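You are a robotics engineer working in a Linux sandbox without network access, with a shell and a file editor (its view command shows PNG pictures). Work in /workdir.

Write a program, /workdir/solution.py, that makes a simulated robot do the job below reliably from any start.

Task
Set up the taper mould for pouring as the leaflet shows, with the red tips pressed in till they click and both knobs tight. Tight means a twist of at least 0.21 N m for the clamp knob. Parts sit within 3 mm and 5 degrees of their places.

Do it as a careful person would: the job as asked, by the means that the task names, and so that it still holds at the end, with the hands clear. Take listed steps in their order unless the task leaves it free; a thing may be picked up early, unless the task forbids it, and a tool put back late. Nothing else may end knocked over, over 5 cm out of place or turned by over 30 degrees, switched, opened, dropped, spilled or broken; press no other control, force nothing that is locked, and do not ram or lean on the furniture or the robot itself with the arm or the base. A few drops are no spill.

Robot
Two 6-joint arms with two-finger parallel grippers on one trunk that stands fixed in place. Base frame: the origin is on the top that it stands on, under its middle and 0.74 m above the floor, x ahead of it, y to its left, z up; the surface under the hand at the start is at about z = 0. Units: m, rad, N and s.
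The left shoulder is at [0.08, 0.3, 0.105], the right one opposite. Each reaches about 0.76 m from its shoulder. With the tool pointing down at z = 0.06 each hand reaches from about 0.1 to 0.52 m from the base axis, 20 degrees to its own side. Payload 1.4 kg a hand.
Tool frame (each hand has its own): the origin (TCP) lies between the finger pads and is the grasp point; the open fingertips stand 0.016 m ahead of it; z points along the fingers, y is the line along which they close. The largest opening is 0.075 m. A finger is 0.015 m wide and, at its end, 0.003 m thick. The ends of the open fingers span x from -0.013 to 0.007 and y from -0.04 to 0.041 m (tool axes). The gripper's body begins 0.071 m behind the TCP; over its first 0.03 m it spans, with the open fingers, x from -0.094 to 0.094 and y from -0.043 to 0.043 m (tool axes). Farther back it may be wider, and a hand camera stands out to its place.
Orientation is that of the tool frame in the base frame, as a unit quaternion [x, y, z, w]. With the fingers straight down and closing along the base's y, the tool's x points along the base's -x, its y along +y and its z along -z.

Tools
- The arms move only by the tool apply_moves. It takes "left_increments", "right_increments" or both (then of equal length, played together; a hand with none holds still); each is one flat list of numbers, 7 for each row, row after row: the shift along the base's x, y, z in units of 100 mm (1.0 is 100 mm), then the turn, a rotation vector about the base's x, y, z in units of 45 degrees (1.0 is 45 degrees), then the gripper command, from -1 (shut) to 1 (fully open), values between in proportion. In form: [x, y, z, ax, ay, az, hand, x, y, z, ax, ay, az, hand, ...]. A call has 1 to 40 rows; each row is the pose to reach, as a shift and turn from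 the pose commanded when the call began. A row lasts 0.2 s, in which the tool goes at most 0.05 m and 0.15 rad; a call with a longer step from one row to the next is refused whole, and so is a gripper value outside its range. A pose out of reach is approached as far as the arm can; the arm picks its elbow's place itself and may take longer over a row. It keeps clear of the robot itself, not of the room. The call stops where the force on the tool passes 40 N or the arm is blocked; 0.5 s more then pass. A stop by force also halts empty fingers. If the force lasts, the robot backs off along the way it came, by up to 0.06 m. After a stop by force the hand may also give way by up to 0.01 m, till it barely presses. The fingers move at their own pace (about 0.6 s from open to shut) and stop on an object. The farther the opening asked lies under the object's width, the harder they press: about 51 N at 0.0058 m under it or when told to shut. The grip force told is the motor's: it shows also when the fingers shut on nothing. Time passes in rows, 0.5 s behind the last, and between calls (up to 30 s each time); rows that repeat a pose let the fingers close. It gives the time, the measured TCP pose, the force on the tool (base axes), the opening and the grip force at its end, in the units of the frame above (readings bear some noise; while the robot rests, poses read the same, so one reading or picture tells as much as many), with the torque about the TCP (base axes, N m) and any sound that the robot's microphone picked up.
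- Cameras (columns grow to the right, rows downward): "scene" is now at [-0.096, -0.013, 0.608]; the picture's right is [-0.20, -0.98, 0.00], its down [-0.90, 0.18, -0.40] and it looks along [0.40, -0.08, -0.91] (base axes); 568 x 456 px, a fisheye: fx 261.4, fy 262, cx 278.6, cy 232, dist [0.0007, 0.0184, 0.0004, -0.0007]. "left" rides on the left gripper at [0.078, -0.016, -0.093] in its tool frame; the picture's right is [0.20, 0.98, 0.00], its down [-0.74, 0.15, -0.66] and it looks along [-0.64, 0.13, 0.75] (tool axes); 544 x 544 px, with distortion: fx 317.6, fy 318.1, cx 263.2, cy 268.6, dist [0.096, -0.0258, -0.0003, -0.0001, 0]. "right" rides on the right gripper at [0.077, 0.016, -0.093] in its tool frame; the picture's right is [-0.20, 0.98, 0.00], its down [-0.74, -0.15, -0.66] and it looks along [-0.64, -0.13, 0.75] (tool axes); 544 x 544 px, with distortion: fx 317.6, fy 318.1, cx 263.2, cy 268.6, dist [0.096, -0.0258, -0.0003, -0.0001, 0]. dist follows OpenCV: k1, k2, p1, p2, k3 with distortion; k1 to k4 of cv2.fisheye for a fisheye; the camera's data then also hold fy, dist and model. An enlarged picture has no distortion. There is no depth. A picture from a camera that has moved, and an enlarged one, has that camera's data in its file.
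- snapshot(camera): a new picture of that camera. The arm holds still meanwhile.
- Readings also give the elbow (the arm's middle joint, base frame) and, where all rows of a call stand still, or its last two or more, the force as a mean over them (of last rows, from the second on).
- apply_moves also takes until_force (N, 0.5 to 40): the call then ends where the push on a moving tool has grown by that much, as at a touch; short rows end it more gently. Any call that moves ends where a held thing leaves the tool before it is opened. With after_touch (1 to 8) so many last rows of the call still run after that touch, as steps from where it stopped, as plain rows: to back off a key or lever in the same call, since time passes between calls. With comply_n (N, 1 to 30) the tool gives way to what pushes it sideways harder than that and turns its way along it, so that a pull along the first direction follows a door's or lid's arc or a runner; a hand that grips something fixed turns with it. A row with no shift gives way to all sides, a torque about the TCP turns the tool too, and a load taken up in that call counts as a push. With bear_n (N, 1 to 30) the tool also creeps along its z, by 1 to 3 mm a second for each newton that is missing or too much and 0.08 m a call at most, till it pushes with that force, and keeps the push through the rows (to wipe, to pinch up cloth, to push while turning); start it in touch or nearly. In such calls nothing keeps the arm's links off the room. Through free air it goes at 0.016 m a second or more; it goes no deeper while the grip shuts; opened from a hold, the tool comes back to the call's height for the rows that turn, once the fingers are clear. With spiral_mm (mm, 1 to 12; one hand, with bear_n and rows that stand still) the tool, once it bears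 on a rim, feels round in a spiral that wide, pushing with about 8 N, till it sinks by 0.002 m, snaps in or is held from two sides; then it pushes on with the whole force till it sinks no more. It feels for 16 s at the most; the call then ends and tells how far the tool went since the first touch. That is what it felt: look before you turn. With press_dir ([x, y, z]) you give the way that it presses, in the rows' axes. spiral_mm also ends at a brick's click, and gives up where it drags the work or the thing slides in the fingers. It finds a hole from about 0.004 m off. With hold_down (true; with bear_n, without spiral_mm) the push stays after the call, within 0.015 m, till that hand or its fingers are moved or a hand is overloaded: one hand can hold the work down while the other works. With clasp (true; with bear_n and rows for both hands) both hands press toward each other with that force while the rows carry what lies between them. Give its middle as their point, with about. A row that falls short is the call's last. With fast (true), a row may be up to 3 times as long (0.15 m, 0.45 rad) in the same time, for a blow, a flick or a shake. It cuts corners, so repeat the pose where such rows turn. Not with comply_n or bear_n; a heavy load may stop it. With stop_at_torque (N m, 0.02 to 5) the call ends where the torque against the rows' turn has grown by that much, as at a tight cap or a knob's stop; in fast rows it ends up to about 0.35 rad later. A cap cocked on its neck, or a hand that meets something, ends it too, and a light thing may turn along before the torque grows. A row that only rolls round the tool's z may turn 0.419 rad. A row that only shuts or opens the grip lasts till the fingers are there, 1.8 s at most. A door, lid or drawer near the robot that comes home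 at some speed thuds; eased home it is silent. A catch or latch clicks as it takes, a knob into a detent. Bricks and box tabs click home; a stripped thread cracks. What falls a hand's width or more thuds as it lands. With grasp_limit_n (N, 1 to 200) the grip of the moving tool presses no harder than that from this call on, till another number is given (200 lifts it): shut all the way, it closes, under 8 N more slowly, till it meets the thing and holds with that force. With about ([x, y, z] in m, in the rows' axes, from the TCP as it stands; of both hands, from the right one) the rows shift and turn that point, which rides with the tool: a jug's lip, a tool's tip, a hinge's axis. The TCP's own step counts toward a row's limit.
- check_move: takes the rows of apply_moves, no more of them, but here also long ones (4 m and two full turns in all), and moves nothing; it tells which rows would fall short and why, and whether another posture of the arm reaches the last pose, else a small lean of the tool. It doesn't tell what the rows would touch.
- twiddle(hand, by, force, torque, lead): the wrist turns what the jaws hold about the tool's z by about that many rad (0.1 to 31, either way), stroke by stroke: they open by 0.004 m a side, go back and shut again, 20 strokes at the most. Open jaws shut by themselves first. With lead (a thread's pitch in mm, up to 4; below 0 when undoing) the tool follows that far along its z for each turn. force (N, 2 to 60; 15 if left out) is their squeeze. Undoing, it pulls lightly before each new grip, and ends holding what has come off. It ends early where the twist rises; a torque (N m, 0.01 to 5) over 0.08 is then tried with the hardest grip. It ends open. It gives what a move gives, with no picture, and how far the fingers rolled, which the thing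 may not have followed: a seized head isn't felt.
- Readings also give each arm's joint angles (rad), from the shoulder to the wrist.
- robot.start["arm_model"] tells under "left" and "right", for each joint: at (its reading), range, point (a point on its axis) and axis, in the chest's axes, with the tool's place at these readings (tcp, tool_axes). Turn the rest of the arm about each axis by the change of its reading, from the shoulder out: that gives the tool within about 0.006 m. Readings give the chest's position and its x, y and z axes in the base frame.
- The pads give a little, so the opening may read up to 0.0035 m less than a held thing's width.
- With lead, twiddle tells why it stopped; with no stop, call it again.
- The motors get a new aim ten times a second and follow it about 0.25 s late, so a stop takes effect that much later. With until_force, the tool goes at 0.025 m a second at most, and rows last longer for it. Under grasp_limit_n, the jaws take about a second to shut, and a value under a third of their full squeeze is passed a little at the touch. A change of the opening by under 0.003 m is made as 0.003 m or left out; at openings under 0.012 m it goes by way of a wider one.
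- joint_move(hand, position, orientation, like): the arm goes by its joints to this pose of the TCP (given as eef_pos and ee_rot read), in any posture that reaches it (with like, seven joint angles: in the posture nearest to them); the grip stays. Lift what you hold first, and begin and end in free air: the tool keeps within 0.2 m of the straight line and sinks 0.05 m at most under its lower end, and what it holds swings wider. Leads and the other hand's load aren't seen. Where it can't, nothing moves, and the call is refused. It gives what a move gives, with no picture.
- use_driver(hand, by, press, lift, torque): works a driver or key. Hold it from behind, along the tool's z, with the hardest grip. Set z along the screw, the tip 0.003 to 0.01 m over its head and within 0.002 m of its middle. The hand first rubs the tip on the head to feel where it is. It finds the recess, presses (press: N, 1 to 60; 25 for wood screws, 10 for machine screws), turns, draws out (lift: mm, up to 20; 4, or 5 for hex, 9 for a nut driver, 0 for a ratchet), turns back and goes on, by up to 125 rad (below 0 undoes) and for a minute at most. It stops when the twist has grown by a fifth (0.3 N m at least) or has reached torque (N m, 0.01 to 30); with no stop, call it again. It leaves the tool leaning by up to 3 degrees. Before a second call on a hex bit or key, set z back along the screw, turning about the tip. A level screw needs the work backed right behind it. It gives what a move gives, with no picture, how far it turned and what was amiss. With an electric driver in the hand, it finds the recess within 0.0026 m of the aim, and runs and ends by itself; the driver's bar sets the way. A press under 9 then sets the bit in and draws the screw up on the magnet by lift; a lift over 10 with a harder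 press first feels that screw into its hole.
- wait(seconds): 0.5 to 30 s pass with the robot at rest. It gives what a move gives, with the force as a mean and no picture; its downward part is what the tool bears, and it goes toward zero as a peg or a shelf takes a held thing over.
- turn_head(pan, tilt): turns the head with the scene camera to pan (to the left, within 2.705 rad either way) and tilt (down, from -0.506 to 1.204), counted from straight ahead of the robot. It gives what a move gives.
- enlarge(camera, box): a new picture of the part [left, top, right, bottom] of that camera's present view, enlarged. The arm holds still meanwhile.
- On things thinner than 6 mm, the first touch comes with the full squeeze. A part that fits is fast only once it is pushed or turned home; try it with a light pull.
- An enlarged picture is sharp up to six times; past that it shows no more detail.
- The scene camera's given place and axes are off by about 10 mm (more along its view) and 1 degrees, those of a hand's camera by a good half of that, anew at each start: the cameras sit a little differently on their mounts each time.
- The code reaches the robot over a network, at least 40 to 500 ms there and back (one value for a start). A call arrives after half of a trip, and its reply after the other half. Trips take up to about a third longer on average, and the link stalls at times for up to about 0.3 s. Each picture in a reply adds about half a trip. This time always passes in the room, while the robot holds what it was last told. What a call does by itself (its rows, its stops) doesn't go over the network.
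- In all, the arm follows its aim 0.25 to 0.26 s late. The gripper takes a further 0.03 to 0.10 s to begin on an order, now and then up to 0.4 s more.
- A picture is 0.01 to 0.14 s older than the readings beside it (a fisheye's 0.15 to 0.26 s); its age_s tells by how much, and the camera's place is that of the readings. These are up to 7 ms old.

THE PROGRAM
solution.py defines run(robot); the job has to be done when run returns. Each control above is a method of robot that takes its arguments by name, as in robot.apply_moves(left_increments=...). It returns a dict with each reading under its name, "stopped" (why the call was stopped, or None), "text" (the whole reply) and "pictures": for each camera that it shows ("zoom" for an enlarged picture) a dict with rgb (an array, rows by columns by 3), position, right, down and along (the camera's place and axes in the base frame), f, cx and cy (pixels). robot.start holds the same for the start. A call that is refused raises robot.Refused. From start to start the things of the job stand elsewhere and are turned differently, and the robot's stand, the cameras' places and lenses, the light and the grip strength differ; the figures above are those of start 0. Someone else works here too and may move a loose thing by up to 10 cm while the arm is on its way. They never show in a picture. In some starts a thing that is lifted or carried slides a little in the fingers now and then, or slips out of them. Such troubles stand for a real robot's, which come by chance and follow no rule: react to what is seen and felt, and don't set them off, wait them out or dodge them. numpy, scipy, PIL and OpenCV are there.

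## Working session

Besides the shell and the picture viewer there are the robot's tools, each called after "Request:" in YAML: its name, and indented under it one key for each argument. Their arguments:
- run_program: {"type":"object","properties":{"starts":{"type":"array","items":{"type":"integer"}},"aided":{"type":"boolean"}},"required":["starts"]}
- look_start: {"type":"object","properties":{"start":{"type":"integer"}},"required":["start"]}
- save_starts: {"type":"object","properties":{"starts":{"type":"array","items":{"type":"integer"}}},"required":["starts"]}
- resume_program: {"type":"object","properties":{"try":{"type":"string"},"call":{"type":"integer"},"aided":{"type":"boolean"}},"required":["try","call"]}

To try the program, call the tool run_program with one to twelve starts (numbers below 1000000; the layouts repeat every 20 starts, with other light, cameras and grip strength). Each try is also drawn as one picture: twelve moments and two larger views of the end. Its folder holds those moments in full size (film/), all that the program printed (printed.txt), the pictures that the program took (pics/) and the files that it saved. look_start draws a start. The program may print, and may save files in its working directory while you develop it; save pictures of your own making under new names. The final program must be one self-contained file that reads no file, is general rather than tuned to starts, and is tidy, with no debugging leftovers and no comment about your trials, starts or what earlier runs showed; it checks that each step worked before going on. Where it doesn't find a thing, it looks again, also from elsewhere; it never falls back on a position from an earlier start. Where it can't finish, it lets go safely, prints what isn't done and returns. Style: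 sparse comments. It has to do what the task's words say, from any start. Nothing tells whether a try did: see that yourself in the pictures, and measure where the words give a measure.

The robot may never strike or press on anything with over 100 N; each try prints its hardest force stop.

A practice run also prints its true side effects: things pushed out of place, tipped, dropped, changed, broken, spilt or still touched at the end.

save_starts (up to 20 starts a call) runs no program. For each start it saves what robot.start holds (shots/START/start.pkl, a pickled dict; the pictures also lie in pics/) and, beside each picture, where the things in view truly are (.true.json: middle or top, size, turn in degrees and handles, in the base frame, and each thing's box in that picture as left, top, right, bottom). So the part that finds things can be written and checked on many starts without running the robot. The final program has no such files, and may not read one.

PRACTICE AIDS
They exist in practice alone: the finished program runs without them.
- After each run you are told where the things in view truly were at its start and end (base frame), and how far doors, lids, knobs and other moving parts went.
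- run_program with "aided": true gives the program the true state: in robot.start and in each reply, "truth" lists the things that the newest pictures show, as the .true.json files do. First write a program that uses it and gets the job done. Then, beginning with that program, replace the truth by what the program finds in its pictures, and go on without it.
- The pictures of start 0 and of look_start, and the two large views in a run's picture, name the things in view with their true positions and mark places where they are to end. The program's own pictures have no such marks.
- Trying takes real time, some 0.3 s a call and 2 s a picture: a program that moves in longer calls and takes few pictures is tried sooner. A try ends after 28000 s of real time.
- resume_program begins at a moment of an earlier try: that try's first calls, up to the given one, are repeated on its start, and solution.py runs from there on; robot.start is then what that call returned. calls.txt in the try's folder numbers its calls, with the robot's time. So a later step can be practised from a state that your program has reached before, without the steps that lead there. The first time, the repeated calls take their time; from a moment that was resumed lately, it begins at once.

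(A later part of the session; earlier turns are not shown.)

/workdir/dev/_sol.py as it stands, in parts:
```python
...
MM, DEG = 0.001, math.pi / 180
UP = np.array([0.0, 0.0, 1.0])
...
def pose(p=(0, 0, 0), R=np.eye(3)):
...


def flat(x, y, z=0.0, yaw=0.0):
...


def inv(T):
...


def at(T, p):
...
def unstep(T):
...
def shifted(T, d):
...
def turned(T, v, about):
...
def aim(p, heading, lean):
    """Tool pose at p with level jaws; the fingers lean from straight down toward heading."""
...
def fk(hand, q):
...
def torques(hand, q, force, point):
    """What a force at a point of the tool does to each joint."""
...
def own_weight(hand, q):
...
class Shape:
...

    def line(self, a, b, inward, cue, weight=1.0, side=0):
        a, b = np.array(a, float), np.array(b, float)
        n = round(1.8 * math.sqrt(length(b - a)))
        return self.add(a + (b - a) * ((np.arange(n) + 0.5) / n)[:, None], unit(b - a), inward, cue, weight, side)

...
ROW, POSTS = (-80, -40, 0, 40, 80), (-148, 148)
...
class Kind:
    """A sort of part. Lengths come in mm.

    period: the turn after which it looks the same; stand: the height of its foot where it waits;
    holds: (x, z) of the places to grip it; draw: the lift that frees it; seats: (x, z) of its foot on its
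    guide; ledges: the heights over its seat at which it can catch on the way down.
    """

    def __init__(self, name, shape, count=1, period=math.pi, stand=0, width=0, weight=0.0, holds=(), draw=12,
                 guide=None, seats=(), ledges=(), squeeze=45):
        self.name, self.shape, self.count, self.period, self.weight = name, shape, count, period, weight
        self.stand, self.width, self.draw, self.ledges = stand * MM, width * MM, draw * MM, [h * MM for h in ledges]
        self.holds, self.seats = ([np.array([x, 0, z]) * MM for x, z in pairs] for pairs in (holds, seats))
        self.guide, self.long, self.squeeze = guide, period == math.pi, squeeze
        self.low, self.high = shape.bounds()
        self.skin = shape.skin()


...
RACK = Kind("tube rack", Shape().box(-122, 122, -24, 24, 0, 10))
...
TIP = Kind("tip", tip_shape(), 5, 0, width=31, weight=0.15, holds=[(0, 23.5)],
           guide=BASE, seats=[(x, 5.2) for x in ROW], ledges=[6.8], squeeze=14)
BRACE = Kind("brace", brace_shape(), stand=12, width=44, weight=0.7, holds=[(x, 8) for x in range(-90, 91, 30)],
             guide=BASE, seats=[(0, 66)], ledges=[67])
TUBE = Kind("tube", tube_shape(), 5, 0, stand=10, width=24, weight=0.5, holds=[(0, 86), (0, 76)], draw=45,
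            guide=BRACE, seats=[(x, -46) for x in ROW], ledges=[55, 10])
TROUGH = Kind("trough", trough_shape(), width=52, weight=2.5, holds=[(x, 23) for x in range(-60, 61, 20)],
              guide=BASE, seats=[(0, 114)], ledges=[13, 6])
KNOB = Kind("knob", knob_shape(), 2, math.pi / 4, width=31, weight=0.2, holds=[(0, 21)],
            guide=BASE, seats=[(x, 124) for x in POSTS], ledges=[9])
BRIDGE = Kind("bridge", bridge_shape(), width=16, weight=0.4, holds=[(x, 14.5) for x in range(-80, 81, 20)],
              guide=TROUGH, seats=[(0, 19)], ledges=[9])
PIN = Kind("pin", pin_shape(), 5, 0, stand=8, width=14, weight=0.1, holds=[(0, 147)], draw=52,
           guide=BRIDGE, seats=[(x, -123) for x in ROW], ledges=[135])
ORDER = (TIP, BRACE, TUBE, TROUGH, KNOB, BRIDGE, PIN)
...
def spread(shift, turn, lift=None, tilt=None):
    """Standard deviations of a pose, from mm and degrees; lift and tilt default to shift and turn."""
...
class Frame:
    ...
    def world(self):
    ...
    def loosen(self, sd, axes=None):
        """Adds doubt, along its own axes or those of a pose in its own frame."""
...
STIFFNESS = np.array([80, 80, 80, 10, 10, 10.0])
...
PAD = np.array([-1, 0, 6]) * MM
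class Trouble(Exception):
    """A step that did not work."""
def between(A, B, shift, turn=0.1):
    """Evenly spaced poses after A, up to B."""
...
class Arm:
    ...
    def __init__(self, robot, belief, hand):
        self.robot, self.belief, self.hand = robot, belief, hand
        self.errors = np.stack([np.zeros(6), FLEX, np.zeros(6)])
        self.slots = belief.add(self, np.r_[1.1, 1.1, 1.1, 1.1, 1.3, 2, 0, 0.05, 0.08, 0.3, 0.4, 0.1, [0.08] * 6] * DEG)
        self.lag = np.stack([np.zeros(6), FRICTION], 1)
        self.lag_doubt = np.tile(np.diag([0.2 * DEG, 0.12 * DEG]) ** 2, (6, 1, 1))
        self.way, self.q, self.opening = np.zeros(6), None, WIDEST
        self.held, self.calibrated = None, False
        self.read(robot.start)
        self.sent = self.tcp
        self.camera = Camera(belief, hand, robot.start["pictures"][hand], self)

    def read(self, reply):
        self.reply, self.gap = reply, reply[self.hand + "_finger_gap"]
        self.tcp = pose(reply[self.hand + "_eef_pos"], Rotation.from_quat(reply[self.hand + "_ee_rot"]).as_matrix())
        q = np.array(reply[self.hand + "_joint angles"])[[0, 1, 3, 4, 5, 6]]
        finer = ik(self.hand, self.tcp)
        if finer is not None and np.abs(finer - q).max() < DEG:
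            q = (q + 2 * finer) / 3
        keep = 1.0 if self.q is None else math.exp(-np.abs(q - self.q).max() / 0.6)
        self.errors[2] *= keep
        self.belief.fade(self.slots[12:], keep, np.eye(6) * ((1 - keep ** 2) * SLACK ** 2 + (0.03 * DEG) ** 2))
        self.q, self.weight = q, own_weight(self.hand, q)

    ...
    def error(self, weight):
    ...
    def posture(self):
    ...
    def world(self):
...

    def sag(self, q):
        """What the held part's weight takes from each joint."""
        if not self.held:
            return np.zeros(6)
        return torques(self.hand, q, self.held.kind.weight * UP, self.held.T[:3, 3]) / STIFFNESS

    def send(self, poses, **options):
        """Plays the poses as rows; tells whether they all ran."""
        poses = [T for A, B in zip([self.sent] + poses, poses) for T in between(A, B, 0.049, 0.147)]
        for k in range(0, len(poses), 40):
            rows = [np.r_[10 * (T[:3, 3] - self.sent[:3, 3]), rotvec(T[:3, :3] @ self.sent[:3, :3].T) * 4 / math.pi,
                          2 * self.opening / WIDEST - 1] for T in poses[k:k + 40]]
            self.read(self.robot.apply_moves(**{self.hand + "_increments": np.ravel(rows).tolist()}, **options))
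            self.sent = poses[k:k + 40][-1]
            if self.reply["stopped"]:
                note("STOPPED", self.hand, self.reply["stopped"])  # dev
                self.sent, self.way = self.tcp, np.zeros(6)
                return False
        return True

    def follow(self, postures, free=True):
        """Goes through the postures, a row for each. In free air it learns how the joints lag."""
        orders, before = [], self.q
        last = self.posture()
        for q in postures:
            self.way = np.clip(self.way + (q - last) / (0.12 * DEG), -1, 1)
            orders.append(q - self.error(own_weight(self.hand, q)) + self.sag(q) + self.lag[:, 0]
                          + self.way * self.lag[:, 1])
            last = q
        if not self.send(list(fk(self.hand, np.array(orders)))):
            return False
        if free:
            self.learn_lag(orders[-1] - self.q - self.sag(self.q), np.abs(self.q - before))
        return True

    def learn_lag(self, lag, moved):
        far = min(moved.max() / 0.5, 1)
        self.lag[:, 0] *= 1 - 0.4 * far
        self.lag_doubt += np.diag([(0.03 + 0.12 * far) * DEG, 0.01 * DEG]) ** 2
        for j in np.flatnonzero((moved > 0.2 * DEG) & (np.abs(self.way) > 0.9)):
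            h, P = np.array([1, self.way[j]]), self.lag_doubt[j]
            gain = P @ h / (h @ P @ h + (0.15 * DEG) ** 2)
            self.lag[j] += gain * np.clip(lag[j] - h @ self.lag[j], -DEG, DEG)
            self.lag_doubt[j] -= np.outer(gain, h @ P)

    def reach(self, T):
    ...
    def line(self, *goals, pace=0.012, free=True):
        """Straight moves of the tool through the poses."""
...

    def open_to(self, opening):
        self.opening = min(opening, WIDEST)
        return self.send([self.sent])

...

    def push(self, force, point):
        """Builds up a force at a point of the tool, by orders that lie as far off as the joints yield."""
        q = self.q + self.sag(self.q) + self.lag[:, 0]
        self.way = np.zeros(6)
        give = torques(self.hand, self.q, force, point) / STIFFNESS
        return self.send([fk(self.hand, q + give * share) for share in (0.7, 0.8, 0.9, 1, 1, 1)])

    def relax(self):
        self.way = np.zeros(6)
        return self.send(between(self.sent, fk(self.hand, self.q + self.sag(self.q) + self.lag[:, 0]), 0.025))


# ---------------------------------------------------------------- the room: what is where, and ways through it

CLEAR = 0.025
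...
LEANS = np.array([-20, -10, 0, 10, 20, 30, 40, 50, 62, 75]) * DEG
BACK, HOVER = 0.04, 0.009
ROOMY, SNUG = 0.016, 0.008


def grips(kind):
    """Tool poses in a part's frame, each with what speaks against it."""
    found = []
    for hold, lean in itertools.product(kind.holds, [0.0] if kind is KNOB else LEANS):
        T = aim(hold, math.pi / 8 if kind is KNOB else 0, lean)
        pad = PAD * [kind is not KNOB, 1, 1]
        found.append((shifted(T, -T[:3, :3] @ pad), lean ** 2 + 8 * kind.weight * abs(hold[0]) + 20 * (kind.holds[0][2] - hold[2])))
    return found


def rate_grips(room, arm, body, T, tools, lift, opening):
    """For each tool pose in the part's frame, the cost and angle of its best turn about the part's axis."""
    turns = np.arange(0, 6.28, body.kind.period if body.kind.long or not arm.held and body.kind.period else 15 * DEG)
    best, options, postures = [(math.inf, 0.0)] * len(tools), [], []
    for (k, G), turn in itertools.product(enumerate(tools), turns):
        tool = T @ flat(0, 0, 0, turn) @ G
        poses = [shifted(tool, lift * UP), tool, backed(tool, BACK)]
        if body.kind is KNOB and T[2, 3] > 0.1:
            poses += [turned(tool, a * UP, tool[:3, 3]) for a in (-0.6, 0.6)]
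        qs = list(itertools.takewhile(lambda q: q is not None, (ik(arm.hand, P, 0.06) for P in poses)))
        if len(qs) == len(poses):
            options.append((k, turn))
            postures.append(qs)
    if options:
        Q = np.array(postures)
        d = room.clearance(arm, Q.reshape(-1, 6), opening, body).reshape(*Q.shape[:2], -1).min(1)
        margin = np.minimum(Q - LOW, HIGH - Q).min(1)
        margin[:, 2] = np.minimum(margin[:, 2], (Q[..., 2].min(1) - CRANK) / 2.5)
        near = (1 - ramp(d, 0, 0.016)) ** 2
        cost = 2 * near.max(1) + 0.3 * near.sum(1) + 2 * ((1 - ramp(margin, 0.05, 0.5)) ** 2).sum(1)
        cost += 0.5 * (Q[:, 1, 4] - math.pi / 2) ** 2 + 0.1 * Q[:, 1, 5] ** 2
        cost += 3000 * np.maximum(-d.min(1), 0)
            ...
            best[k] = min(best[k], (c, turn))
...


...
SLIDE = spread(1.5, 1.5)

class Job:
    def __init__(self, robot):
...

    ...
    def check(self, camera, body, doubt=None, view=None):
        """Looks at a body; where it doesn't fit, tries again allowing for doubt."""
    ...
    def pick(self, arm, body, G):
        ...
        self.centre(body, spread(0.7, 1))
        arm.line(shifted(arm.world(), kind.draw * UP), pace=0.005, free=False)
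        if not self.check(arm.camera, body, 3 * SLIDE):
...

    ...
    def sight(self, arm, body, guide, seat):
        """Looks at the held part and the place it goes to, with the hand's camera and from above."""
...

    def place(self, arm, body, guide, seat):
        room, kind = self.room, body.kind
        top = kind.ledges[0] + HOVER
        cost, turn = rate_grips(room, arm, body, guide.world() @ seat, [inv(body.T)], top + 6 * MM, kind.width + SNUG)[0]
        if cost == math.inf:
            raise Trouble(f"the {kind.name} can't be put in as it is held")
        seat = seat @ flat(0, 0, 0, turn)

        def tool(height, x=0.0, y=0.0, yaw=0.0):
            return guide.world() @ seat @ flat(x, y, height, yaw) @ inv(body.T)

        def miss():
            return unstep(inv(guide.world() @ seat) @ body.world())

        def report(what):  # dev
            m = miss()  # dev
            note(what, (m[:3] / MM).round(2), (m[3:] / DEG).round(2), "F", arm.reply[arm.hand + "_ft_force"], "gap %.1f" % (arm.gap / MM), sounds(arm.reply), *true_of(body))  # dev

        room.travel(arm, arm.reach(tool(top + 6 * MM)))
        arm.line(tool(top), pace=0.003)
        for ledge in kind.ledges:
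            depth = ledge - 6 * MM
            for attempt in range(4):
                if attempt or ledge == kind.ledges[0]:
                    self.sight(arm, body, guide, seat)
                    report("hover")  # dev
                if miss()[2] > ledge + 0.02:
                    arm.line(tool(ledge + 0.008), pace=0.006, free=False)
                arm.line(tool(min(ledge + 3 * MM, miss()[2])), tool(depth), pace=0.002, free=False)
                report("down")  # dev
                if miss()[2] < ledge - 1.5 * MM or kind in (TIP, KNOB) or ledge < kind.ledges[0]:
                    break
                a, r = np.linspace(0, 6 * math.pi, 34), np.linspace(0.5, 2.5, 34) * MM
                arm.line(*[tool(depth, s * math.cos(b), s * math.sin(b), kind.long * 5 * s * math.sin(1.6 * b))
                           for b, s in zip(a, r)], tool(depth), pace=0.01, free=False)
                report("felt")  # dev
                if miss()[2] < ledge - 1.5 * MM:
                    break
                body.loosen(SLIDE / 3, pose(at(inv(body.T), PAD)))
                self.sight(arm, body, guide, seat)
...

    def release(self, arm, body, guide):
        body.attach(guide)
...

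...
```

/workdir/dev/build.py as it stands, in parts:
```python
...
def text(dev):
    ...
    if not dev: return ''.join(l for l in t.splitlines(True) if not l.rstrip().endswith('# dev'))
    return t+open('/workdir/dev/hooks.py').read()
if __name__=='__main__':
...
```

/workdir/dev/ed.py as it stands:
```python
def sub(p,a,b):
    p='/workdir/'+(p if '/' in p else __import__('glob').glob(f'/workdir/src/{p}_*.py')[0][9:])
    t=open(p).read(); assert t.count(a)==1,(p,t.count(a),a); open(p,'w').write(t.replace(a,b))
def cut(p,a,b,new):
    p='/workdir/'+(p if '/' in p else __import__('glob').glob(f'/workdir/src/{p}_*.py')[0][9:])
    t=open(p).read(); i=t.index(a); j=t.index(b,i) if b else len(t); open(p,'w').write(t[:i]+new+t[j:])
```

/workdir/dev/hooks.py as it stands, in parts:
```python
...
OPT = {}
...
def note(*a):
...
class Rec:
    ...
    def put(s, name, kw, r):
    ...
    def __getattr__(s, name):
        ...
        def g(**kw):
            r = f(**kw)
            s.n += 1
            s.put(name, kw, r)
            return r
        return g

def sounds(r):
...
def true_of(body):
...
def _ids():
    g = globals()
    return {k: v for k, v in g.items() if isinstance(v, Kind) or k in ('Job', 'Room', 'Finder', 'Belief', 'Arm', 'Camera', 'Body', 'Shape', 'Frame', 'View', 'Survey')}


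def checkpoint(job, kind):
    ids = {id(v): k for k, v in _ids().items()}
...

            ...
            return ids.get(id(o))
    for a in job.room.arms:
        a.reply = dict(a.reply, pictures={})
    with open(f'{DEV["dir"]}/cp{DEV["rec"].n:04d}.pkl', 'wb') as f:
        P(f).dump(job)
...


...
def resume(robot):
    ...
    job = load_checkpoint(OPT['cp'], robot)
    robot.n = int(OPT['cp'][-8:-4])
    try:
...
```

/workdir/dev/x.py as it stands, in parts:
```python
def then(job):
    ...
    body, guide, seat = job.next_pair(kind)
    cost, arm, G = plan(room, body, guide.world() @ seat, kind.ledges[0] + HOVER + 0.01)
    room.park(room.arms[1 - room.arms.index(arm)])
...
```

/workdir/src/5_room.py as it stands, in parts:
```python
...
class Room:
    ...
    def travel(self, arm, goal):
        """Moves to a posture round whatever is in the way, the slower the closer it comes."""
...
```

```bash
cd /workdir/runs && grep -vE "travel|see#" 023_start14/notes.txt | cut -c1-190
```

```text
[184 276s]     tube [383.2 478.5  59.5] yaw 90.0 tilt 0.3 sd [0.6 0.6 0.2] true [392. 480.  60.] -90.0 0
[186 278s] at grip [ 0.43 -0.14 -0.24]
[187 279s] shut 22.599999999999998 41.3
[189 282s] in hand [0.25 0.02 0.63] [-0.04  0.34 -0.01]
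[194 288s] hover [-0.91 -0.33 64.38] [ 0.12 -0.25 -0.19] F [0.2, -1.1, 0.8] [0.04, 0.05, 0.04]  true [0.309, 0.126, 0.137] [0.087, 0.187] 0
[195 291s] down [ 0.28  0.08 53.99] [-0.05 -0.27 -0.16] F [1.2, -0.8, 2.7] [0.07, 0.07, 0.0]  true [0.31, 0.126, 0.127] [0.077, 0.177] 0
[196 292s] push 6 [-0.66  0.25 53.12] [-0.16 -0.45 -0.2 ] F [0.2, -0.2, 4.1] [-0.07, -0.07, 0.03]  true [0.31, 0.126, 0.127] [0.077, 0.177] 1
[197 294s] push 9 [-1.15 -0.03 52.86] [-0.18 -0.35 -0.27] F [-0.4, 0.0, 7.3] [-0.06, -0.07, 0.0]  true [0.31, 0.126, 0.127] [0.077, 0.177] 1
[198 296s] push 12 [-3.9  -0.11 48.53] [-0.01  0.61 -0.36] F [1.3, -1.1, 9.0] [-0.08, -0.07, 0.0]  true [0.309, 0.127, 0.123] [0.073, 0.173] 0
[199 298s] push 12 [-3.82 -0.07 47.02] [ 0.09  0.77 -0.39] F [1.4, -0.6, 9.2] [-0.07, -0.08, 0.01]  true [0.309, 0.127, 0.122] [0.071, 0.172] 0
[200 300s] push 12 [-4.12  0.03 45.25] [ 0.04  1.11 -0.31] F [1.3, -0.9, 8.6] [-0.08, -0.11, 0.03]  true [0.309, 0.127, 0.12] [0.07, 0.17] 0
[201 301s] push 12 [-4.05  0.09 42.64] [ 0.11  1.47 -0.26] F [1.9, -1.6, 9.6] [0.0, -0.08, 0.01]  true [0.31, 0.126, 0.117] [0.067, 0.167] 1
[202 303s] push 12 [-3.94  0.11 40.53] [ 0.24  1.71 -0.34] F [1.4, 0.5, 8.9] [0.01, -0.06, -0.02]  true [0.31, 0.126, 0.115] [0.065, 0.165] 1
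[203 305s] push 12 [-4.06  0.04 38.18] [ 0.21  2.09 -0.34] F [0.7, -0.1, 9.2] [0.04, -0.05, 0.01]  true [0.31, 0.126, 0.113] [0.062, 0.163] 1
[204 307s] push 12 [-4.12  0.54 36.39] [ 0.18  2.42 -0.22] F [1.3, -1.0, 9.7] [0.01, -0.04, 0.01]  true [0.31, 0.126, 0.111] [0.06, 0.161] 2
[205 308s] push 12 [-3.82  0.61 34.01] [ 0.24  2.68 -0.22] F [0.2, -1.5, 8.7] [0.02, -0.03, 0.02]  true [0.31, 0.126, 0.108] [0.058, 0.159] 2
[206 310s] push 12 [-4.4   0.43 29.77] [ 0.3   3.24 -0.18] F [1.4, -0.8, 9.4] [-0.04, -0.07, -0.03]  true [0.31, 0.126, 0.104] [0.054, 0.155] 3
[207 312s] push 12 [-4.53  0.28 27.71] [ 0.34  3.53 -0.31] F [0.3, -0.6, 9.6] [0.02, -0.02, 0.01]  true [0.31, 0.126, 0.102] [0.051, 0.153] 3
[208 314s] push 12 [-4.72  0.36 25.68] [ 0.34  3.76 -0.28] F [0.8, -0.8, 9.9] [0.0, -0.04, -0.02]  true [0.31, 0.126, 0.1] [0.049, 0.151] 3
[209 316s] push 12 [-5.38  0.84 23.04] [ 0.36  4.15 -0.22] F [0.4, -1.8, 9.4] [0.03, -0.04, 0.07]  true [0.31, 0.126, 0.098] [0.047, 0.148] 4
[210 317s] push 12 [-5.18  0.63 21.56] [ 0.27  4.24 -0.18] F [0.9, -1.3, 9.5] [0.0, -0.05, 0.02]  true [0.31, 0.126, 0.096] [0.045, 0.147] 4
[211 319s] push 15 [-7.89  0.66 15.48] [ 0.4   5.29 -0.22] F [0.5, -0.8, 9.1] [-0.08, -0.07, 0.01]  true [0.31, 0.126, 0.09] [0.039, 0.141] 4
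[212 320s] relax [-4.29  0.87 16.53] [ 0.4   4.73 -0.18] F [-0.8, 0.4, -1.2] [-0.06, -0.03, 0.05]  true [0.31, 0.126, 0.089] [0.038, 0.14] 5
[215 320s] seen [-3.7   0.37 16.67] [ 0.47  4.87 -0.23] F [-0.8, 0.4, -1.2] [-0.06, -0.03, 0.05]  true [0.31, 0.126, 0.089] [0.038, 0.14] 5
[218 323s] released [-3.69  0.37 16.66] [ 0.44  4.84 -0.23] F [0.8, -1.0, -1.1] [-0.02, -0.01, 0.03]  true [0.31, 0.126, 0.089] [0.038, 0.14] 5
```

```bash
cd /workdir/dev; cat res.py; python3 res.py base 022_start14 | head -50
```

```text
import sys,pickle,glob,numpy as np,collections
G=collections.defaultdict(list)
for run in sys.argv[2:]:
  for d in glob.glob(f'/workdir/runs/{run}*/res.pkl'):
    f=open(d,'rb')
    while True:
        try: k,cam,kind,e,r,s,scale=pickle.load(f)
        except EOFError: break
        if kind not in sys.argv[1].split(','): continue
        for i in range(len(e)):
            p=e['point'][i]*1000; vert=abs(e['along'][i][2])>.9
            straight=np.abs(e['along'][i]).max()>.9999
            key=(kind,'scene' if cam=='scene' else 'hand',int(e['cue'][i]),int(e['side'][i]),round(float(e['weight'][i]),1),'vert z%d'%(p[2]//20*20) if vert else ('line' + 'xy'[int(abs(e['along'][i][1])>.5)] if straight else 'ring')+' z%.0f'%p[2])
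            G[key].append((r[i],s[i]))
for k in sorted(G):
    a=np.array(G[k]); ok=a[:,1]>.06
    if len(a)>25: print(*k,'n',len(a),'found %.2f'%ok.mean(),'inward res',np.percentile(a[ok,0],[25,50,75]).round(2) if ok.any() else '', 'str %.2f'%np.median(a[:,1]))
base hand 0 -1 0.4 linex z66 n 220 found 0.87 inward res [-0.24  0.53  0.84] str 0.25
base hand 0 -1 0.7 ring z28 n 133 found 0.99 inward res [-0.13  0.33  0.89] str 0.99
base hand 0 -1 0.7 ring z29 n 234 found 1.00 inward res [-0.63 -0.18  0.35] str 1.21
base hand 0 -1 0.7 ring z30 n 290 found 1.00 inward res [-0.41 -0.09  0.21] str 1.30
base hand 0 0 0.3 vert z100 n 194 found 0.99 inward res [0.01 0.12 0.26] str 0.49
base hand 0 0 0.3 vert z20 n 76 found 1.00 inward res [-0.16  0.22  0.76] str 0.38
base hand 0 0 0.3 vert z40 n 49 found 1.00 inward res [-0.04  0.24  0.68] str 0.62
base hand 0 0 0.3 vert z60 n 83 found 0.89 inward res [-0.69 -0.08  0.19] str 0.49
base hand 0 0 0.3 vert z80 n 160 found 0.98 inward res [-0.02  0.14  0.32] str 0.44
base hand 0 1 1.0 linex z74 n 33 found 1.00 inward res [-0.66 -0.29 -0.17] str 0.51
base hand 0 1 1.0 linex z75 n 193 found 0.89 inward res [-0.8  -0.46 -0.11] str 0.37
base hand 0 1 1.0 liney z74 n 74 found 1.00 inward res [-0.91 -0.7  -0.48] str 0.78
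base hand 0 1 1.0 liney z75 n 35 found 1.00 inward res [-0.28 -0.03  0.06] str 0.90
base hand 1 -1 0.4 linex z74 n 186 found 0.76 inward res [-0.46  0.73  1.08] str 0.16
base hand 1 -1 0.4 linex z75 n 42 found 0.55 inward res [-0.78 -0.2   0.4 ] str 0.13
base hand 1 0 1.0 ring z66 n 65 found 0.95 inward res [-0.16 -0.03  0.08] str 0.72
base hand 1 0 1.0 vert z120 n 148 found 0.97 inward res [-0.07  0.02  0.2 ] str 0.46
base hand 1 1 1.0 ring z132 n 34 found 0.79 inward res [-0.59 -0.48 -0.06] str 0.91
base hand 1 1 1.0 ring z133 n 70 found 0.79 inward res [-0.28 -0.09  0.05] str 0.66
base hand 2 0 0.7 ring z75 n 996 found 0.69 inward res [-0.2   0.13  0.31] str 0.19
base hand 2 0 1.0 linex z12 n 63 found 0.97 inward res [-0.71 -0.32 -0.03] str 0.45
base hand 2 0 1.0 ring z12 n 858 found 0.91 inward res [-0.81 -0.35 -0.02] str 0.45
base hand 2 0 1.0 ring z75 n 135 found 0.85 inward res [-0.93 -0.21  0.28] str 0.54
base hand 3 0 1.0 vert z0 n 234 found 0.97 inward res [-0.97 -0.58 -0.12] str 0.47
base hand 3 0 1.0 vert z20 n 177 found 0.96 inward res [-0.78 -0.44 -0.05] str 0.47
base hand 3 1 1.0 ring z27 n 126 found 0.90 inward res [-1.26 -1.02 -0.36] str 0.54
base hand 3 1 1.0 ring z29 n 471 found 0.97 inward res [-0.39  0.18  1.  ] str 0.45
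base hand 4 -1 0.6 linex z0 n 238 found 1.00 inward res [-0.63  0.05  0.32] str 0.35
base hand 4 1 1.0 linex z12 n 183 found 0.96 inward res [-0.7  -0.31 -0.09] str 0.39
base hand 4 1 1.0 liney z12 n 123 found 0.99 inward res [-0.23 -0.06  0.05] str 0.41
base scene 0 -1 0.4 linex z66 n 363 found 0.93 inward res [-0.15  0.44  0.73] str 0.41
base scene 0 -1 0.7 ring z28 n 180 found 1.00 inward res [0.48 0.72 0.92] str 1.29
base scene 0 -1 0.7 ring z29 n 330 found 1.00 inward res [-0.2  -0.07  0.1 ] str 1.33
base scene 0 -1 0.7 ring z30 n 354 found 1.00 inward res [-0.31 -0.12  0.15] str 1.36
base scene 0 0 0.3 vert z0 n 48 found 0.85 inward res [-0.61  0.3   1.33] str 0.14
base scene 0 0 0.3 vert z100 n 234 found 1.00 inward res [-0.05  0.1   0.23] str 0.45
base scene 0 0 0.3 vert z20 n 177 found 0.96 inward res [-0.41 -0.05  0.32] str 0.26
base scene 0 0 0.3 vert z40 n 35 found 1.00 inward res [-0.31 -0.09  0.04] str 0.41
base scene 0 0 0.3 vert z60 n 100 found 0.90 inward res [-1.53 -1.03  0.41] str 0.54
base scene 0 0 0.3 vert z80 n 192 found 0.95 inward res [-0.45 -0.02  0.29] str 0.31
base scene 0 1 1.0 linex z75 n 310 found 0.98 inward res [-1.03 -0.46 -0.31] str 0.53
base scene 0 1 1.0 liney z74 n 126 found 0.98 inward res [-0.02  0.57  0.87] str 0.39
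base scene 0 1 1.0 liney z75 n 138 found 0.66 inward res [-0.15 -0.03  0.24] str 0.11
base scene 1 -1 0.4 linex z74 n 299 found 0.87 inward res [-0.7  -0.04  0.94] str 0.21
base scene 1 -1 0.4 linex z75 n 64 found 0.83 inward res [-0.75 -0.51 -0.25] str 0.16
base scene 1 0 1.0 ring z66 n 30 found 0.77 inward res [-0.52 -0.26 -0.16] str 0.45
base scene 1 0 1.0 vert z120 n 176 found 0.95 inward res [-0.2   0.06  1.39] str 0.50
base scene 1 1 1.0 ring z132 n 52 found 1.00 inward res [-0.15 -0.1  -0.04] str 0.51
base scene 1 1 1.0 ring z133 n 80 found 1.00 inward res [-0.11 -0.07 -0.01] str 0.43
base scene 2 0 0.7 ring z75 n 1396 found 0.68 inward res [-1.2  -0.51  0.16] str 0.17
```

```bash
cd /workdir/dev && python3 - <<'E'
from ed import *
sub('4',"self.held, self.calibrated = None, False","self.held, self.thrust, self.calibrated = None, 0.0, False")
sub('4',"self.q, self.weight = q, own_weight(self.hand, q)","self.q, self.weight = q, own_weight(self.hand, q) + self.burden(q)")
cut('4',"    def sag(self, q):","    def send(",'''    def burden(self, q):
        """Joint torques from the held part's weight and from what it is pressed on."""
        if not self.held:
            return np.zeros(6)
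        return torques(self.hand, q, (self.thrust - self.held.kind.weight) * UP, self.held.T[:3, 3])

''')
cut('4',"    def follow(self","    def learn_lag",'''    def follow(self, postures, thrust=None, **options):
        """Goes through the postures, a row for each. In contact it presses down with thrust; else it learns its lag."""
        orders, before, last = [], self.q, self.posture()
        for q in postures:
            self.thrust += np.clip((thrust or 0) - self.thrust, -8, 8)
            self.way, burden = np.clip(self.way + (q - last) / (0.12 * DEG), -1, 1), self.burden(q)
            orders.append(q - self.error(own_weight(self.hand, q) + burden) - burden / STIFFNESS + self.lag[:, 0]
                          + self.way * self.lag[:, 1])
            last = q
        if not self.send(list(fk(self.hand, np.array(orders))), **options):
            return False
        if thrust is None:
            self.learn_lag(orders[-1] - self.q + burden / STIFFNESS, np.abs(self.q - before))
        return True

''')
cut('4',"    def line(self","    def open_to",'''    def line(self, *goals, pace=0.012, thrust=None):
        """Straight moves of the tool through the poses."""
        poses = [T for A, B in zip((self.world(),) + goals, goals) for T in between(A, B, pace)]
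        return self.follow([self.reach(T) for T in poses + poses[-1:] * (2 if thrust else 0)], thrust)

''')
cut('4',"    def push(self",None,'''    def relax(self):
        self.way = np.zeros(6)
        return self.follow([self.posture()] * (1 + int(self.thrust / 8)), 0)

    def heard(self, *sounds):
        return any(sound in line for line in self.reply["text"].splitlines() if "heard" in line for sound in sounds)
''')
sub('2',"""guide=None, seats=(), ledges=(), squeeze=45):""","""guide=None, seats=(), ledge=0, play=0.3, squeeze=45, press=12):""")
sub('2',"self.stand, self.width, self.draw, self.ledges = stand * MM, width * MM, draw * MM, [h * MM for h in ledges]","self.stand, self.width, self.draw, self.ledge = stand * MM, width * MM, draw * MM, ledge * MM")
sub('2',"self.guide, self.long, self.squeeze = guide, period == math.pi, squeeze","self.guide, self.long, self.play, self.squeeze, self.press = guide, period == math.pi, play, squeeze, press")
sub('2',"guide; ledges: the heights over its seat at which it can catch on the way down.","guide; ledge: the height over its seat at which it enters; play: how far it can shift there; press: the most it takes.")
sub('2',"ledges=[6.8], squeeze=14)","ledge=6.8, play=0.1, squeeze=28, press=33)")
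sub('2',"seats=[(0, 66)], ledges=[67])","seats=[(0, 67)], ledge=66)")
sub('2',"ledges=[55, 10])","ledge=55, squeeze=60, press=33)")
sub('2',"ledges=[13, 6])","ledge=13)")
sub('2',"ledges=[9])\nBRIDGE","ledge=9)\nBRIDGE")
sub('2',"ledges=[9])\nPIN","ledge=9, play=1)\nPIN")
sub('2',"ledges=[135])","ledge=135)")
sub('7',"arm.line(shifted(arm.world(), kind.draw * UP), pace=0.005, free=False)","arm.line(shifted(arm.world(), kind.draw * UP), pace=0.005, thrust=0)")
sub('7',"kind.ledges[0] + HOVER + 0.01","kind.ledge + HOVER + 0.01")
sub('7',"[0.0] if kind is KNOB else LEANS","LEANS")
sub('7',"""        T = aim(hold, math.pi / 8 if kind is KNOB else 0, lean)
        pad = PAD * [kind is not KNOB, 1, 1]
        found.append((shifted(T, -T[:3, :3] @ pad),""","""        T = aim(hold, math.pi / 8 if kind is KNOB else 0, lean)
        found.append((shifted(T, -T[:3, :3] @ PAD),""")
sub('7',"""poses += [turned(tool, a * UP, tool[:3, 3]) for a in (-0.6, 0.6)]""","""poses += [turned(P, a * UP, T[:3, 3]) for P in poses[:2] for a in (-STROKE / 2, STROKE / 2)]""")
sub('7',"ROOMY, SNUG = 0.016, 0.008","ROOMY, SNUG = 0.016, 0.008\nSTROKE = math.pi / 2")
sub('7',"class Job:",'''class Way:
    """The straight way of a held part down to its seat."""

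    def __init__(self, arm, guide, seat):
        self.arm, self.body, self.guide, self.seat = arm, arm.held, guide, seat

    def tool(self, height, x=0.0, y=0.0, yaw=0.0):
        return self.guide.world() @ self.seat @ flat(x, y, height, yaw) @ inv(self.body.T)

    def miss(self):
        return unstep(inv(self.guide.world() @ self.seat) @ self.body.world())

    def height(self):
        return self.miss()[2]

    def report(self, what):  # dev
        m, arm = self.miss(), self.arm  # dev
        note(what, (m[:3] / MM).round(1), (m[3:] / DEG).round(1), "F", arm.reply[arm.hand + "_ft_force"], "gap %.1f" % (arm.gap / MM), sounds(arm.reply), *true_of(self.body))  # dev

    def lower(self, most):
        """Goes down, pressing as hard as the part resists, till it is home or stuck. Tells whether it clicked."""
        arm, force, stride, clicked = self.arm, 0.0, 0.012, False
        while force < most and not clicked:
            before = self.height()
            goal = max(before - stride, -4 * MM)
            ran = arm.line(self.tool(goal), pace=0.002 if before > self.body.kind.ledge else 0.003, thrust=force)
            self.report("  lower %.0f" % force)  # dev
            gained, clicked = before - self.height(), arm.heard("snap", "click")
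            if not ran or (most < 20 and self.height() < 1.5 * MM and gained < MM):
                break
            force = max(force + 0.7 * (self.height() - goal) / MM, 0)
            stride = np.clip(1.5 * gained, 4 * MM, 0.016)
        arm.relax()
        return clicked

    def feel(self):
        """Feels round for the hole under a light push."""
        height, turns = self.height() - 2 * MM, np.linspace(0, 6 * math.pi, 34)
        self.arm.line(*[self.tool(height, r * math.cos(a), r * math.sin(a), self.body.kind.long * 5 * r * math.sin(1.6 * a))
                        for a, r in zip(turns, np.linspace(0.5, 2.5, 34) * MM)], self.tool(height), thrust=2.5)
        self.report("felt")  # dev


class Job:''')
cut('7',"    def place(self","    def release(",'''    def place(self, arm, body, guide, seat):
        room, kind = self.room, body.kind
        top = kind.ledge + HOVER
        cost, turn = rate_grips(room, arm, body, guide.world() @ seat, [inv(body.T)], top + 6 * MM, kind.width + SNUG)[0]
        if cost == math.inf:
            raise Trouble(f"the {kind.name} can't be put in as it is held")
        way = Way(arm, guide, seat @ flat(0, 0, 0, turn + (kind is KNOB) * STROKE / 2))
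        room.travel(arm, arm.reach(way.tool(top + 6 * MM)))
        for attempt in range(4):
            if way.height() > kind.ledge - 3 * MM:
                arm.line(way.tool(top + 4 * MM), way.tool(top), pace=0.003, thrust=0)
            self.sight(arm, body, guide, seat)
            way.report("hover")  # dev
            if kind is KNOB:
                checkpoint(self, RACK, way)  # dev
                return self.screw(way)
            clicked = way.lower(kind.press)
            if not clicked and way.height() > 2.5 * MM:
                way.feel()
                clicked = way.lower(kind.press)
            body.loosen(SLIDE / 2, pose(at(inv(body.T), PAD)))
            self.sight(arm, body, guide, seat)
            way.report("down")  # dev
            if clicked or way.height() < 2 * MM or OPT.get("lax") and way.height() < kind.ledge - 4 * MM:
                break
        else:
            raise Trouble(f"the {kind.name} doesn't go in")
        self.release(arm, body, guide)
        body.loosen(spread(1, 1, 2))
        self.check(arm.camera, body, spread(2, 2, 6))
        way.report("released")  # dev
        body.seated = True
        if abs(way.height()) < 2 * MM:
            body.put(way.seat, spread(kind.play, 0.1, 0.1, 0.1), guide)

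    def screw(self, way):
        raise Trouble("no screw yet")

''')
sub('dev/hooks.py',"def checkpoint(job, kind):","def checkpoint(job, kind, extra=None):\n    job.extra = extra")
sub('dev/hooks.py',"'Frame', 'View', 'Survey')","'Frame', 'View', 'Survey', 'Way')")
sub('dev/hooks.py',"    robot.n = int(","    for a in job.room.arms:\n        a.__dict__.setdefault('thrust', 0.0)\n    robot.n = int(")
E
cd .. && python3 dev/build.py dev 'OPT=dict(lax=1,until="knob",cp="/workdir/runs/022_start14/cp0181.pkl")'
```

```text
1620 lines
```

Request:
resume_program:
  try: "022_start14"
  call: 181
  aided: true

```text
start 14: the program did not end by itself; ended at 12535 s after 13397 calls; force stops 0; side effects: mould tube is still touched; picture: runs/024_start14/film.png
truly, at the start (base frame, m): mould base middle [0.318, 0.047, 0.068], turned -84.0 degrees; mould tube middle [0.392, 0.48, 0.06], turned -90.0 degrees; wick pin middle [0.362, -0.198, 0.085], turned -88.0 degrees; mould tube middle [0.392, 0.432, 0.06], turned -90.0 degrees; wick pin middle [0.363, -0.243, 0.085], turned -88.0 degrees; mould tube middle [0.392, 0.384, 0.06], turned -90.0 degrees; wick pin middle [0.364, -0.288, 0.085], turned -88.0 degrees; mould tube middle [0.392, 0.336, 0.06], turned -90.0 degrees; wick pin middle [0.366, -0.332, 0.085], turned -88.0 degrees; mould tube middle [0.391, 0.288, 0.06], turned -90.0 degrees; wick pin middle [0.367, -0.377, 0.085], turned -88.0 degrees; tube brace middle [0.483, -0.175, 0.017], turned -94.0 degrees; pouring trough middle [0.491, 0.226, 0.014], turned -89.0 degrees; wick bridge middle [0.408, 0.052, 0.006], turned -90.0 degrees; mould tip middle [0.293, 0.309, 0.012], turned 172.0 degrees; mould tip middle [0.201, 0.367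, 0.012], turned 1.0 degrees
truly, at the end (base frame, m): mould base middle [0.317, 0.047, 0.068], turned -84.0 degrees; mould tube middle [0.308, 0.127, 0.074], turned 171.0 degrees; wick pin middle [0.362, -0.198, 0.085], turned -88.0 degrees; mould tube middle [0.392, 0.432, 0.06], turned -90.0 degrees; wick pin middle [0.363, -0.243, 0.085], turned -88.0 degrees; mould tube middle [0.392, 0.384, 0.06], turned -90.0 degrees; wick pin middle [0.364, -0.288, 0.085], turned -88.0 degrees; mould tube middle [0.392, 0.336, 0.06], turned -90.0 degrees; wick pin middle [0.366, -0.332, 0.085], turned -88.0 degrees; mould tube middle [0.391, 0.288, 0.06], turned -90.0 degrees; wick pin middle [0.367, -0.377, 0.085], turned -88.0 degrees; tube brace middle [0.317, 0.048, 0.075], turned -84.0 degrees; pouring trough middle [0.491, 0.226, 0.014], turned -89.0 degrees; wick bridge middle [0.408, 0.052, 0.006], turned -90.0 degrees; mould tip middle [0.321, 0.008, 0.02], turned 148.0 degrees; mould tip middle [0.313, 0.087, 0.02], turned 79.0 degrees
```

```bash
cd /workdir/runs && grep -vE "travel|see#" 024_start14/notes.txt | cut -c1-150 | head -48
```

```text
[181 266s] ==== PLAN tube left cost 0.5 lean 30 0.08
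[184 275s]     tube [383.2 478.4  59.5] yaw 90.0 tilt 0.3 sd [0.6 0.6 0.2] true [392. 480.  60.] -90.0 0
[186 278s] at grip [0.83 0.56 0.45]
[187 279s] shut 22.599999999999998 60.2
[189 282s] in hand [1.02 0.05 0.09] [ 0.21  0.39 -0.3 ]
[194 288s] hover [-0.6  0.1 63. ] [ 0.   0.2 -0.1] F [1.4, -0.6, 0.9] gap 22.6  true [0.309, 0.126, 0.137] [0.087, 0.187] 0
[195 290s]   lower 0 [ 0.3 -0.1 52.8] [-0.2 -0.5 -0.1] F [0.5, -1.2, 2.2] gap 22.6  true [0.309, 0.126, 0.127] [0.077, 0.177] 1
[196 292s]   lower 1 [ 0.8  0.  47.3] [-0.4 -1.3 -0.2] F [-2.4, 1.0, 10.1] gap 22.6  true [0.309, 0.126, 0.122] [0.072, 0.172] 2
[197 294s]   lower 8 [ 1.5 -0.2 39.1] [-0.1 -0.4 -0.1] F [-0.4, 0.1, 9.7] gap 22.6  true [0.31, 0.126, 0.112] [0.062, 0.162] 1
[198 296s]   lower 8 [ 1.6 -0.5 26. ] [ 0.  -0.2 -0.1] F [0.7, -0.9, 9.3] gap 22.6  true [0.31, 0.126, 0.099] [0.049, 0.149] 1
[199 298s]   lower 8 [ 1.2 -0.5 10.2] [ 0.  -0.2 -0.1] F [0.6, -0.1, 9.7] gap 22.6  true [0.31, 0.126, 0.083] [0.033, 0.133] 1
[200 300s]   lower 8 [ 0.7 -0.4 -1.1] [-0.  -0.1 -0. ] F [-2.2, 0.0, 12.8] gap 22.6  true [0.31, 0.127, 0.072] [0.022, 0.122] 1
[201 301s]   lower 10 [ 1.  -0.7 -0.8] [-0.1 -0.2 -0. ] F [-1.5, 0.0, 15.3] gap 22.6  true [0.31, 0.127, 0.072] [0.022, 0.122] 0
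[202 302s]   lower 12 [ 1.4 -1.6 -0.5] [-0.2 -0.5 -0.1] F [-0.3, 0.6, 18.2] gap 22.6  true [0.31, 0.127, 0.072] [0.022, 0.122] 0
[203 304s]   lower 14 [ 0.8 -1.5 -0.9] [-0.3 -0.4 -0.1] F [-1.3, 0.0, 17.6] gap 22.6  true [0.31, 0.127, 0.072] [0.022, 0.122] 1
[204 305s]   lower 17 [-1.  -0.5 -3.9] [-0.1  0.2 -0.1] F [-0.7, -0.3, 20.3] gap 22.6  true [0.31, 0.127, 0.072] [0.022, 0.122] 1
[205 306s]   lower 17 [-1.  -0.1 -4.2] [ 0.   0.2 -0.1] F [-0.7, -0.3, 20.7] gap 22.6  true [0.31, 0.127, 0.072] [0.022, 0.122] 1
[206 308s]   lower 17 [-0.3 -0.7 -3.3] [-0.1  0.  -0.1] F [-1.1, -0.5, 20.1] gap 22.6  true [0.31, 0.127, 0.072] [0.022, 0.122] 1
[207 309s]   lower 17 [-0.8 -0.3 -4.1] [-0.1  0.2 -0.1] F [-0.3, -0.2, 20.2] gap 22.6  true [0.31, 0.127, 0.072] [0.022, 0.122] 1
[208 310s]   lower 17 [ 0.  -0.7 -3.2] [-0.1  0.  -0.1] F [-0.8, 0.4, 19.2] gap 22.6  true [0.31, 0.127, 0.072] [0.022, 0.122] 1
[209 311s]   lower 18 [-1.1 -0.1 -4.1] [-0.   0.  -0.1] F [-0.9, -0.3, 19.3] gap 22.6  true [0.31, 0.127, 0.072] [0.022, 0.122] 1
[210 312s]   lower 17 [-0.5 -0.6 -3.8] [-0.1  0.  -0.1] F [-1.8, -0.8, 17.5] gap 22.6  true [0.31, 0.127, 0.072] [0.022, 0.122] 1
[211 313s]   lower 18 [-0.5 -0.6 -3.9] [-0.1  0.   0. ] F [-2.4, -0.1, 18.3] gap 22.6  true [0.31, 0.127, 0.072] [0.022, 0.122] 1
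[212 315s]   lower 18 [-0.3 -0.8 -3.4] [-0.1  0.1 -0. ] F [-0.7, -0.7, 18.9] gap 22.6  true [0.31, 0.127, 0.072] [0.022, 0.122] 0
[213 316s]   lower 18 [-1.4 -0.1 -4.4] [-0.1  0.1 -0.1] F [-0.3, -0.3, 18.9] gap 22.6  true [0.31, 0.127, 0.072] [0.022, 0.122] 1
[214 317s]   lower 18 [-0.6 -0.8 -3.7] [-0.1  0.1 -0.1] F [-0.4, 0.1, 17.8] gap 22.6  true [0.31, 0.127, 0.072] [0.022, 0.122] 1
[215 318s]   lower 18 [-0.5 -0.7 -3.6] [-0.1  0.  -0.1] F [-0.6, -0.1, 18.6] gap 22.6  true [0.31, 0.127, 0.072] [0.022, 0.122] 0
[216 319s]   lower 18 [-0.4 -1.1 -3.4] [-0.1  0.1 -0.1] F [-0.7, 0.4, 18.8] gap 22.6  true [0.31, 0.127, 0.072] [0.022, 0.122] 0
[217 320s]   lower 19 [-1.8 -0.1 -5. ] [-0.1  0.2 -0.1] F [0.5, 0.5, 21.0] gap 22.6  true [0.31, 0.127, 0.072] [0.022, 0.122] 1
[218 322s]   lower 18 [-0.3 -0.6 -3.9] [-0.1  0.  -0.1] F [-2.7, -0.5, 17.9] gap 22.6  true [0.31, 0.127, 0.072] [0.022, 0.122] 0
[219 323s]   lower 18 [-0.2 -0.8 -3.7] [-0.2  0.  -0.1] F [-0.4, -0.1, 17.9] gap 22.6  true [0.31, 0.127, 0.072] [0.022, 0.122] 0
[220 324s]   lower 18 [-0.2 -0.7 -3.7] [-0.1  0.1 -0.1] F [-0.9, -0.1, 18.6] gap 22.6  true [0.31, 0.127, 0.072] [0.022, 0.122] 0
[221 325s]   lower 18 [-1.4 -0.1 -4.7] [-0.1 -0.  -0.1] F [-0.8, -1.0, 20.5] gap 22.6  true [0.31, 0.127, 0.072] [0.022, 0.122] 1
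[222 326s]   lower 18 [-0.1 -0.6 -3.8] [-0.1  0.1 -0.1] F [-0.7, 0.6, 17.1] gap 22.6  true [0.31, 0.127, 0.072] [0.022, 0.122] 0
[223 327s]   lower 18 [ 0.1 -0.6 -3.4] [-0.1 -0.  -0.1] F [-0.8, 0.5, 19.3] gap 22.6  true [0.31, 0.127, 0.072] [0.022, 0.122] 0
[224 329s]   lower 19 [-1.4 -0.1 -5. ] [-0.1  0.1 -0.2] F [0.6, -1.0, 19.4] gap 22.6  true [0.31, 0.127, 0.072] [0.022, 0.122] 0
[225 330s]   lower 18 [-0.2 -0.6 -3.6] [-0.1  0.  -0.1] F [-1.5, 1.9, 17.7] gap 22.6  true [0.31, 0.127, 0.072] [0.022, 0.122] 0
[226 331s]   lower 18 [-0.1 -0.8 -3.3] [-0.1  0.  -0.1] F [-1.6, -0.2, 18.8] gap 22.6  true [0.31, 0.127, 0.072] [0.022, 0.122] 0
[227 332s]   lower 19 [-1.2 -0.2 -4.6] [ 0.   0.2 -0.1] F [-1.2, 0.5, 20.0] gap 22.6  true [0.31, 0.127, 0.072] [0.022, 0.122] 0
[228 333s]   lower 18 [-0.4 -0.6 -3.8] [-0.1  0.1 -0.1] F [0.0, 0.6, 19.6] gap 22.6  true [0.31, 0.127, 0.072] [0.022, 0.122] 0
[229 334s]   lower 18 [-1.2 -0.5 -4.6] [-0.1  0.2 -0.2] F [-0.2, -0.3, 20.1] gap 22.6  true [0.31, 0.127, 0.072] [0.022, 0.122] 0
[230 336s]   lower 18 [ 0.1 -0.6 -3.6] [-0.1 -0.  -0.1] F [-1.3, 1.0, 17.5] gap 22.6  true [0.31, 0.127, 0.072] [0.022, 0.122] 0
[231 337s]   lower 18 [-1.1 -0.6 -4.4] [-0.1  0.2 -0.2] F [-0.7, -0.2, 19.3] gap 22.6  true [0.31, 0.127, 0.072] [0.022, 0.122] 0
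[232 338s]   lower 18 [ 0.2 -0.7 -3.4] [-0.1 -0.  -0. ] F [-0.3, -0.1, 19.8] gap 22.6  true [0.31, 0.127, 0.072] [0.022, 0.122] 0
[233 339s]   lower 18 [-1.8  0.  -5.1] [ 0.   0.3 -0. ] F [-0.9, -0.2, 20.7] gap 22.6  true [0.31, 0.127, 0.072] [0.022, 0.122] 0
[234 340s]   lower 17 [-0.  -0.5 -3.6] [-0.2  0.  -0. ] F [-1.9, 0.0, 18.8] gap 22.6  true [0.31, 0.127, 0.072] [0.022, 0.122] 0
[235 342s]   lower 18 [-0.7 -0.6 -3.8] [-0.1  0.1 -0.1] F [0.2, -0.8, 20.0] gap 22.6  true [0.31, 0.127, 0.072] [0.022, 0.122] 0
[236 343s]   lower 18 [-0.6 -0.5 -4.1] [-0.1  0.  -0. ] F [-1.1, -0.9, 19.6] gap 22.6  true [0.31, 0.127, 0.072] [0.022, 0.122] 0
```

```bash
cd /workdir/dev && rm -rf ../runs/024_start14/log.pkl; python3 - <<'E'
from ed import *
cut('7',"    def lower(self","    def feel(",'''    def lower(self):
        """Goes down, pressing as hard as the part resists, till it is home or stuck. Tells whether it clicked."""
        arm, kind, force, stride, stalls = self.arm, self.body.kind, 0.0, HOVER + 2 * MM, 0
        for _ in range(30):
            before = self.height()
            goal = min(max(before - stride, -3 * MM), before - 3 * MM)
            ran = arm.line(self.tool(goal), pace=0.002 if before > kind.ledge else 0.003, thrust=force)
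            self.report("  lower %.0f" % force)  # dev
            gained, clicked = before - self.height(), arm.heard("snap", "click")
            stalls += self.height() < 1.5 * MM and gained < MM and kind is not TIP
            force = max(force + max(0.7 * (self.height() - goal) / MM, 2.5 if gained < MM else -4), 0)
            stride = np.clip(1.5 * gained, 4 * MM, 0.016)
            if clicked or not ran or force > kind.press or stalls > (kind is TUBE):
                break
        arm.relax()
        return clicked

''')
t=open('/workdir/src/7_job.py').read().replace("way.lower(kind.press)","way.lower()"); open('/workdir/src/7_job.py','w').write(t)
sub('2',"seats=[(x, -46) for x in ROW], ledge=55","seats=[(x, -47.8) for x in ROW], ledge=56.8")
sub('2',"seats=[(0, 114)], ledge=13","seats=[(0, 113.2)], ledge=13.3")
sub('dev/hooks.py',"            s.n += 1\n","            s.n += 1\n            if s.n > OPT.get('cap', 2500):\n                raise SystemError('call cap')\n")
E
cd .. && python3 dev/build.py dev 'OPT=dict(lax=1,cap=420,until="knob",cp="/workdir/runs/022_start14/cp0181.pkl")'
```

```text
1623 lines
```

Request:
resume_program:
  try: "022_start14"
  call: 181
  aided: true

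```text
start 14: the program ran to its end; ended at 514 s after 187 calls; force stops 0; side effects: none; picture: runs/025_start14/film.png
truly, at the start (base frame, m): mould base middle [0.318, 0.047, 0.068], turned -84.0 degrees; mould tube middle [0.392, 0.48, 0.06], turned -90.0 degrees; wick pin middle [0.362, -0.198, 0.085], turned -88.0 degrees; mould tube middle [0.392, 0.432, 0.06], turned -90.0 degrees; wick pin middle [0.363, -0.243, 0.085], turned -88.0 degrees; mould tube middle [0.392, 0.384, 0.06], turned -90.0 degrees; wick pin middle [0.364, -0.288, 0.085], turned -88.0 degrees; mould tube middle [0.392, 0.336, 0.06], turned -90.0 degrees; wick pin middle [0.366, -0.332, 0.085], turned -88.0 degrees; mould tube middle [0.391, 0.288, 0.06], turned -90.0 degrees; wick pin middle [0.367, -0.377, 0.085], turned -88.0 degrees; tube brace middle [0.483, -0.175, 0.017], turned -94.0 degrees; pouring trough middle [0.491, 0.226, 0.014], turned -89.0 degrees; wick bridge middle [0.408, 0.052, 0.006], turned -90.0 degrees; mould tip middle [0.293, 0.309, 0.012], turned 172.0 degrees; mould tip middle [0.201, 0.367, 0.012], turned 1.0 degrees
truly, at the end (base frame, m): mould base middle [0.318, 0.047, 0.068], turned -84.0 degrees; mould tube middle [0.31, 0.127, 0.072], turned 170.0 degrees; wick pin middle [0.362, -0.198, 0.085], turned -88.0 degrees; mould tube middle [0.314, 0.087, 0.072], turned 111.0 degrees; wick pin middle [0.363, -0.243, 0.085], turned -88.0 degrees; mould tube middle [0.318, 0.047, 0.072], turned 112.0 degrees; wick pin middle [0.364, -0.288, 0.085], turned -88.0 degrees; mould tube middle [0.322, 0.008, 0.072], turned -114.0 degrees; wick pin middle [0.366, -0.332, 0.085], turned -88.0 degrees; mould tube middle [0.326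, -0.032, 0.072], turned -174.0 degrees; wick pin middle [0.367, -0.377, 0.085], turned -88.0 degrees; tube brace middle [0.318, 0.048, 0.075], turned -85.0 degrees; pouring trough middle [0.318, 0.048, 0.13], turned -84.0 degrees; wick bridge middle [0.408, 0.052, 0.006], turned -90.0 degrees; mould tip middle [0.322, 0.008, 0.02], turned 148.0 degrees; mould tip middle [0.314, 0.087, 0.02], turned 79.0 degrees
Not done: until knob
```

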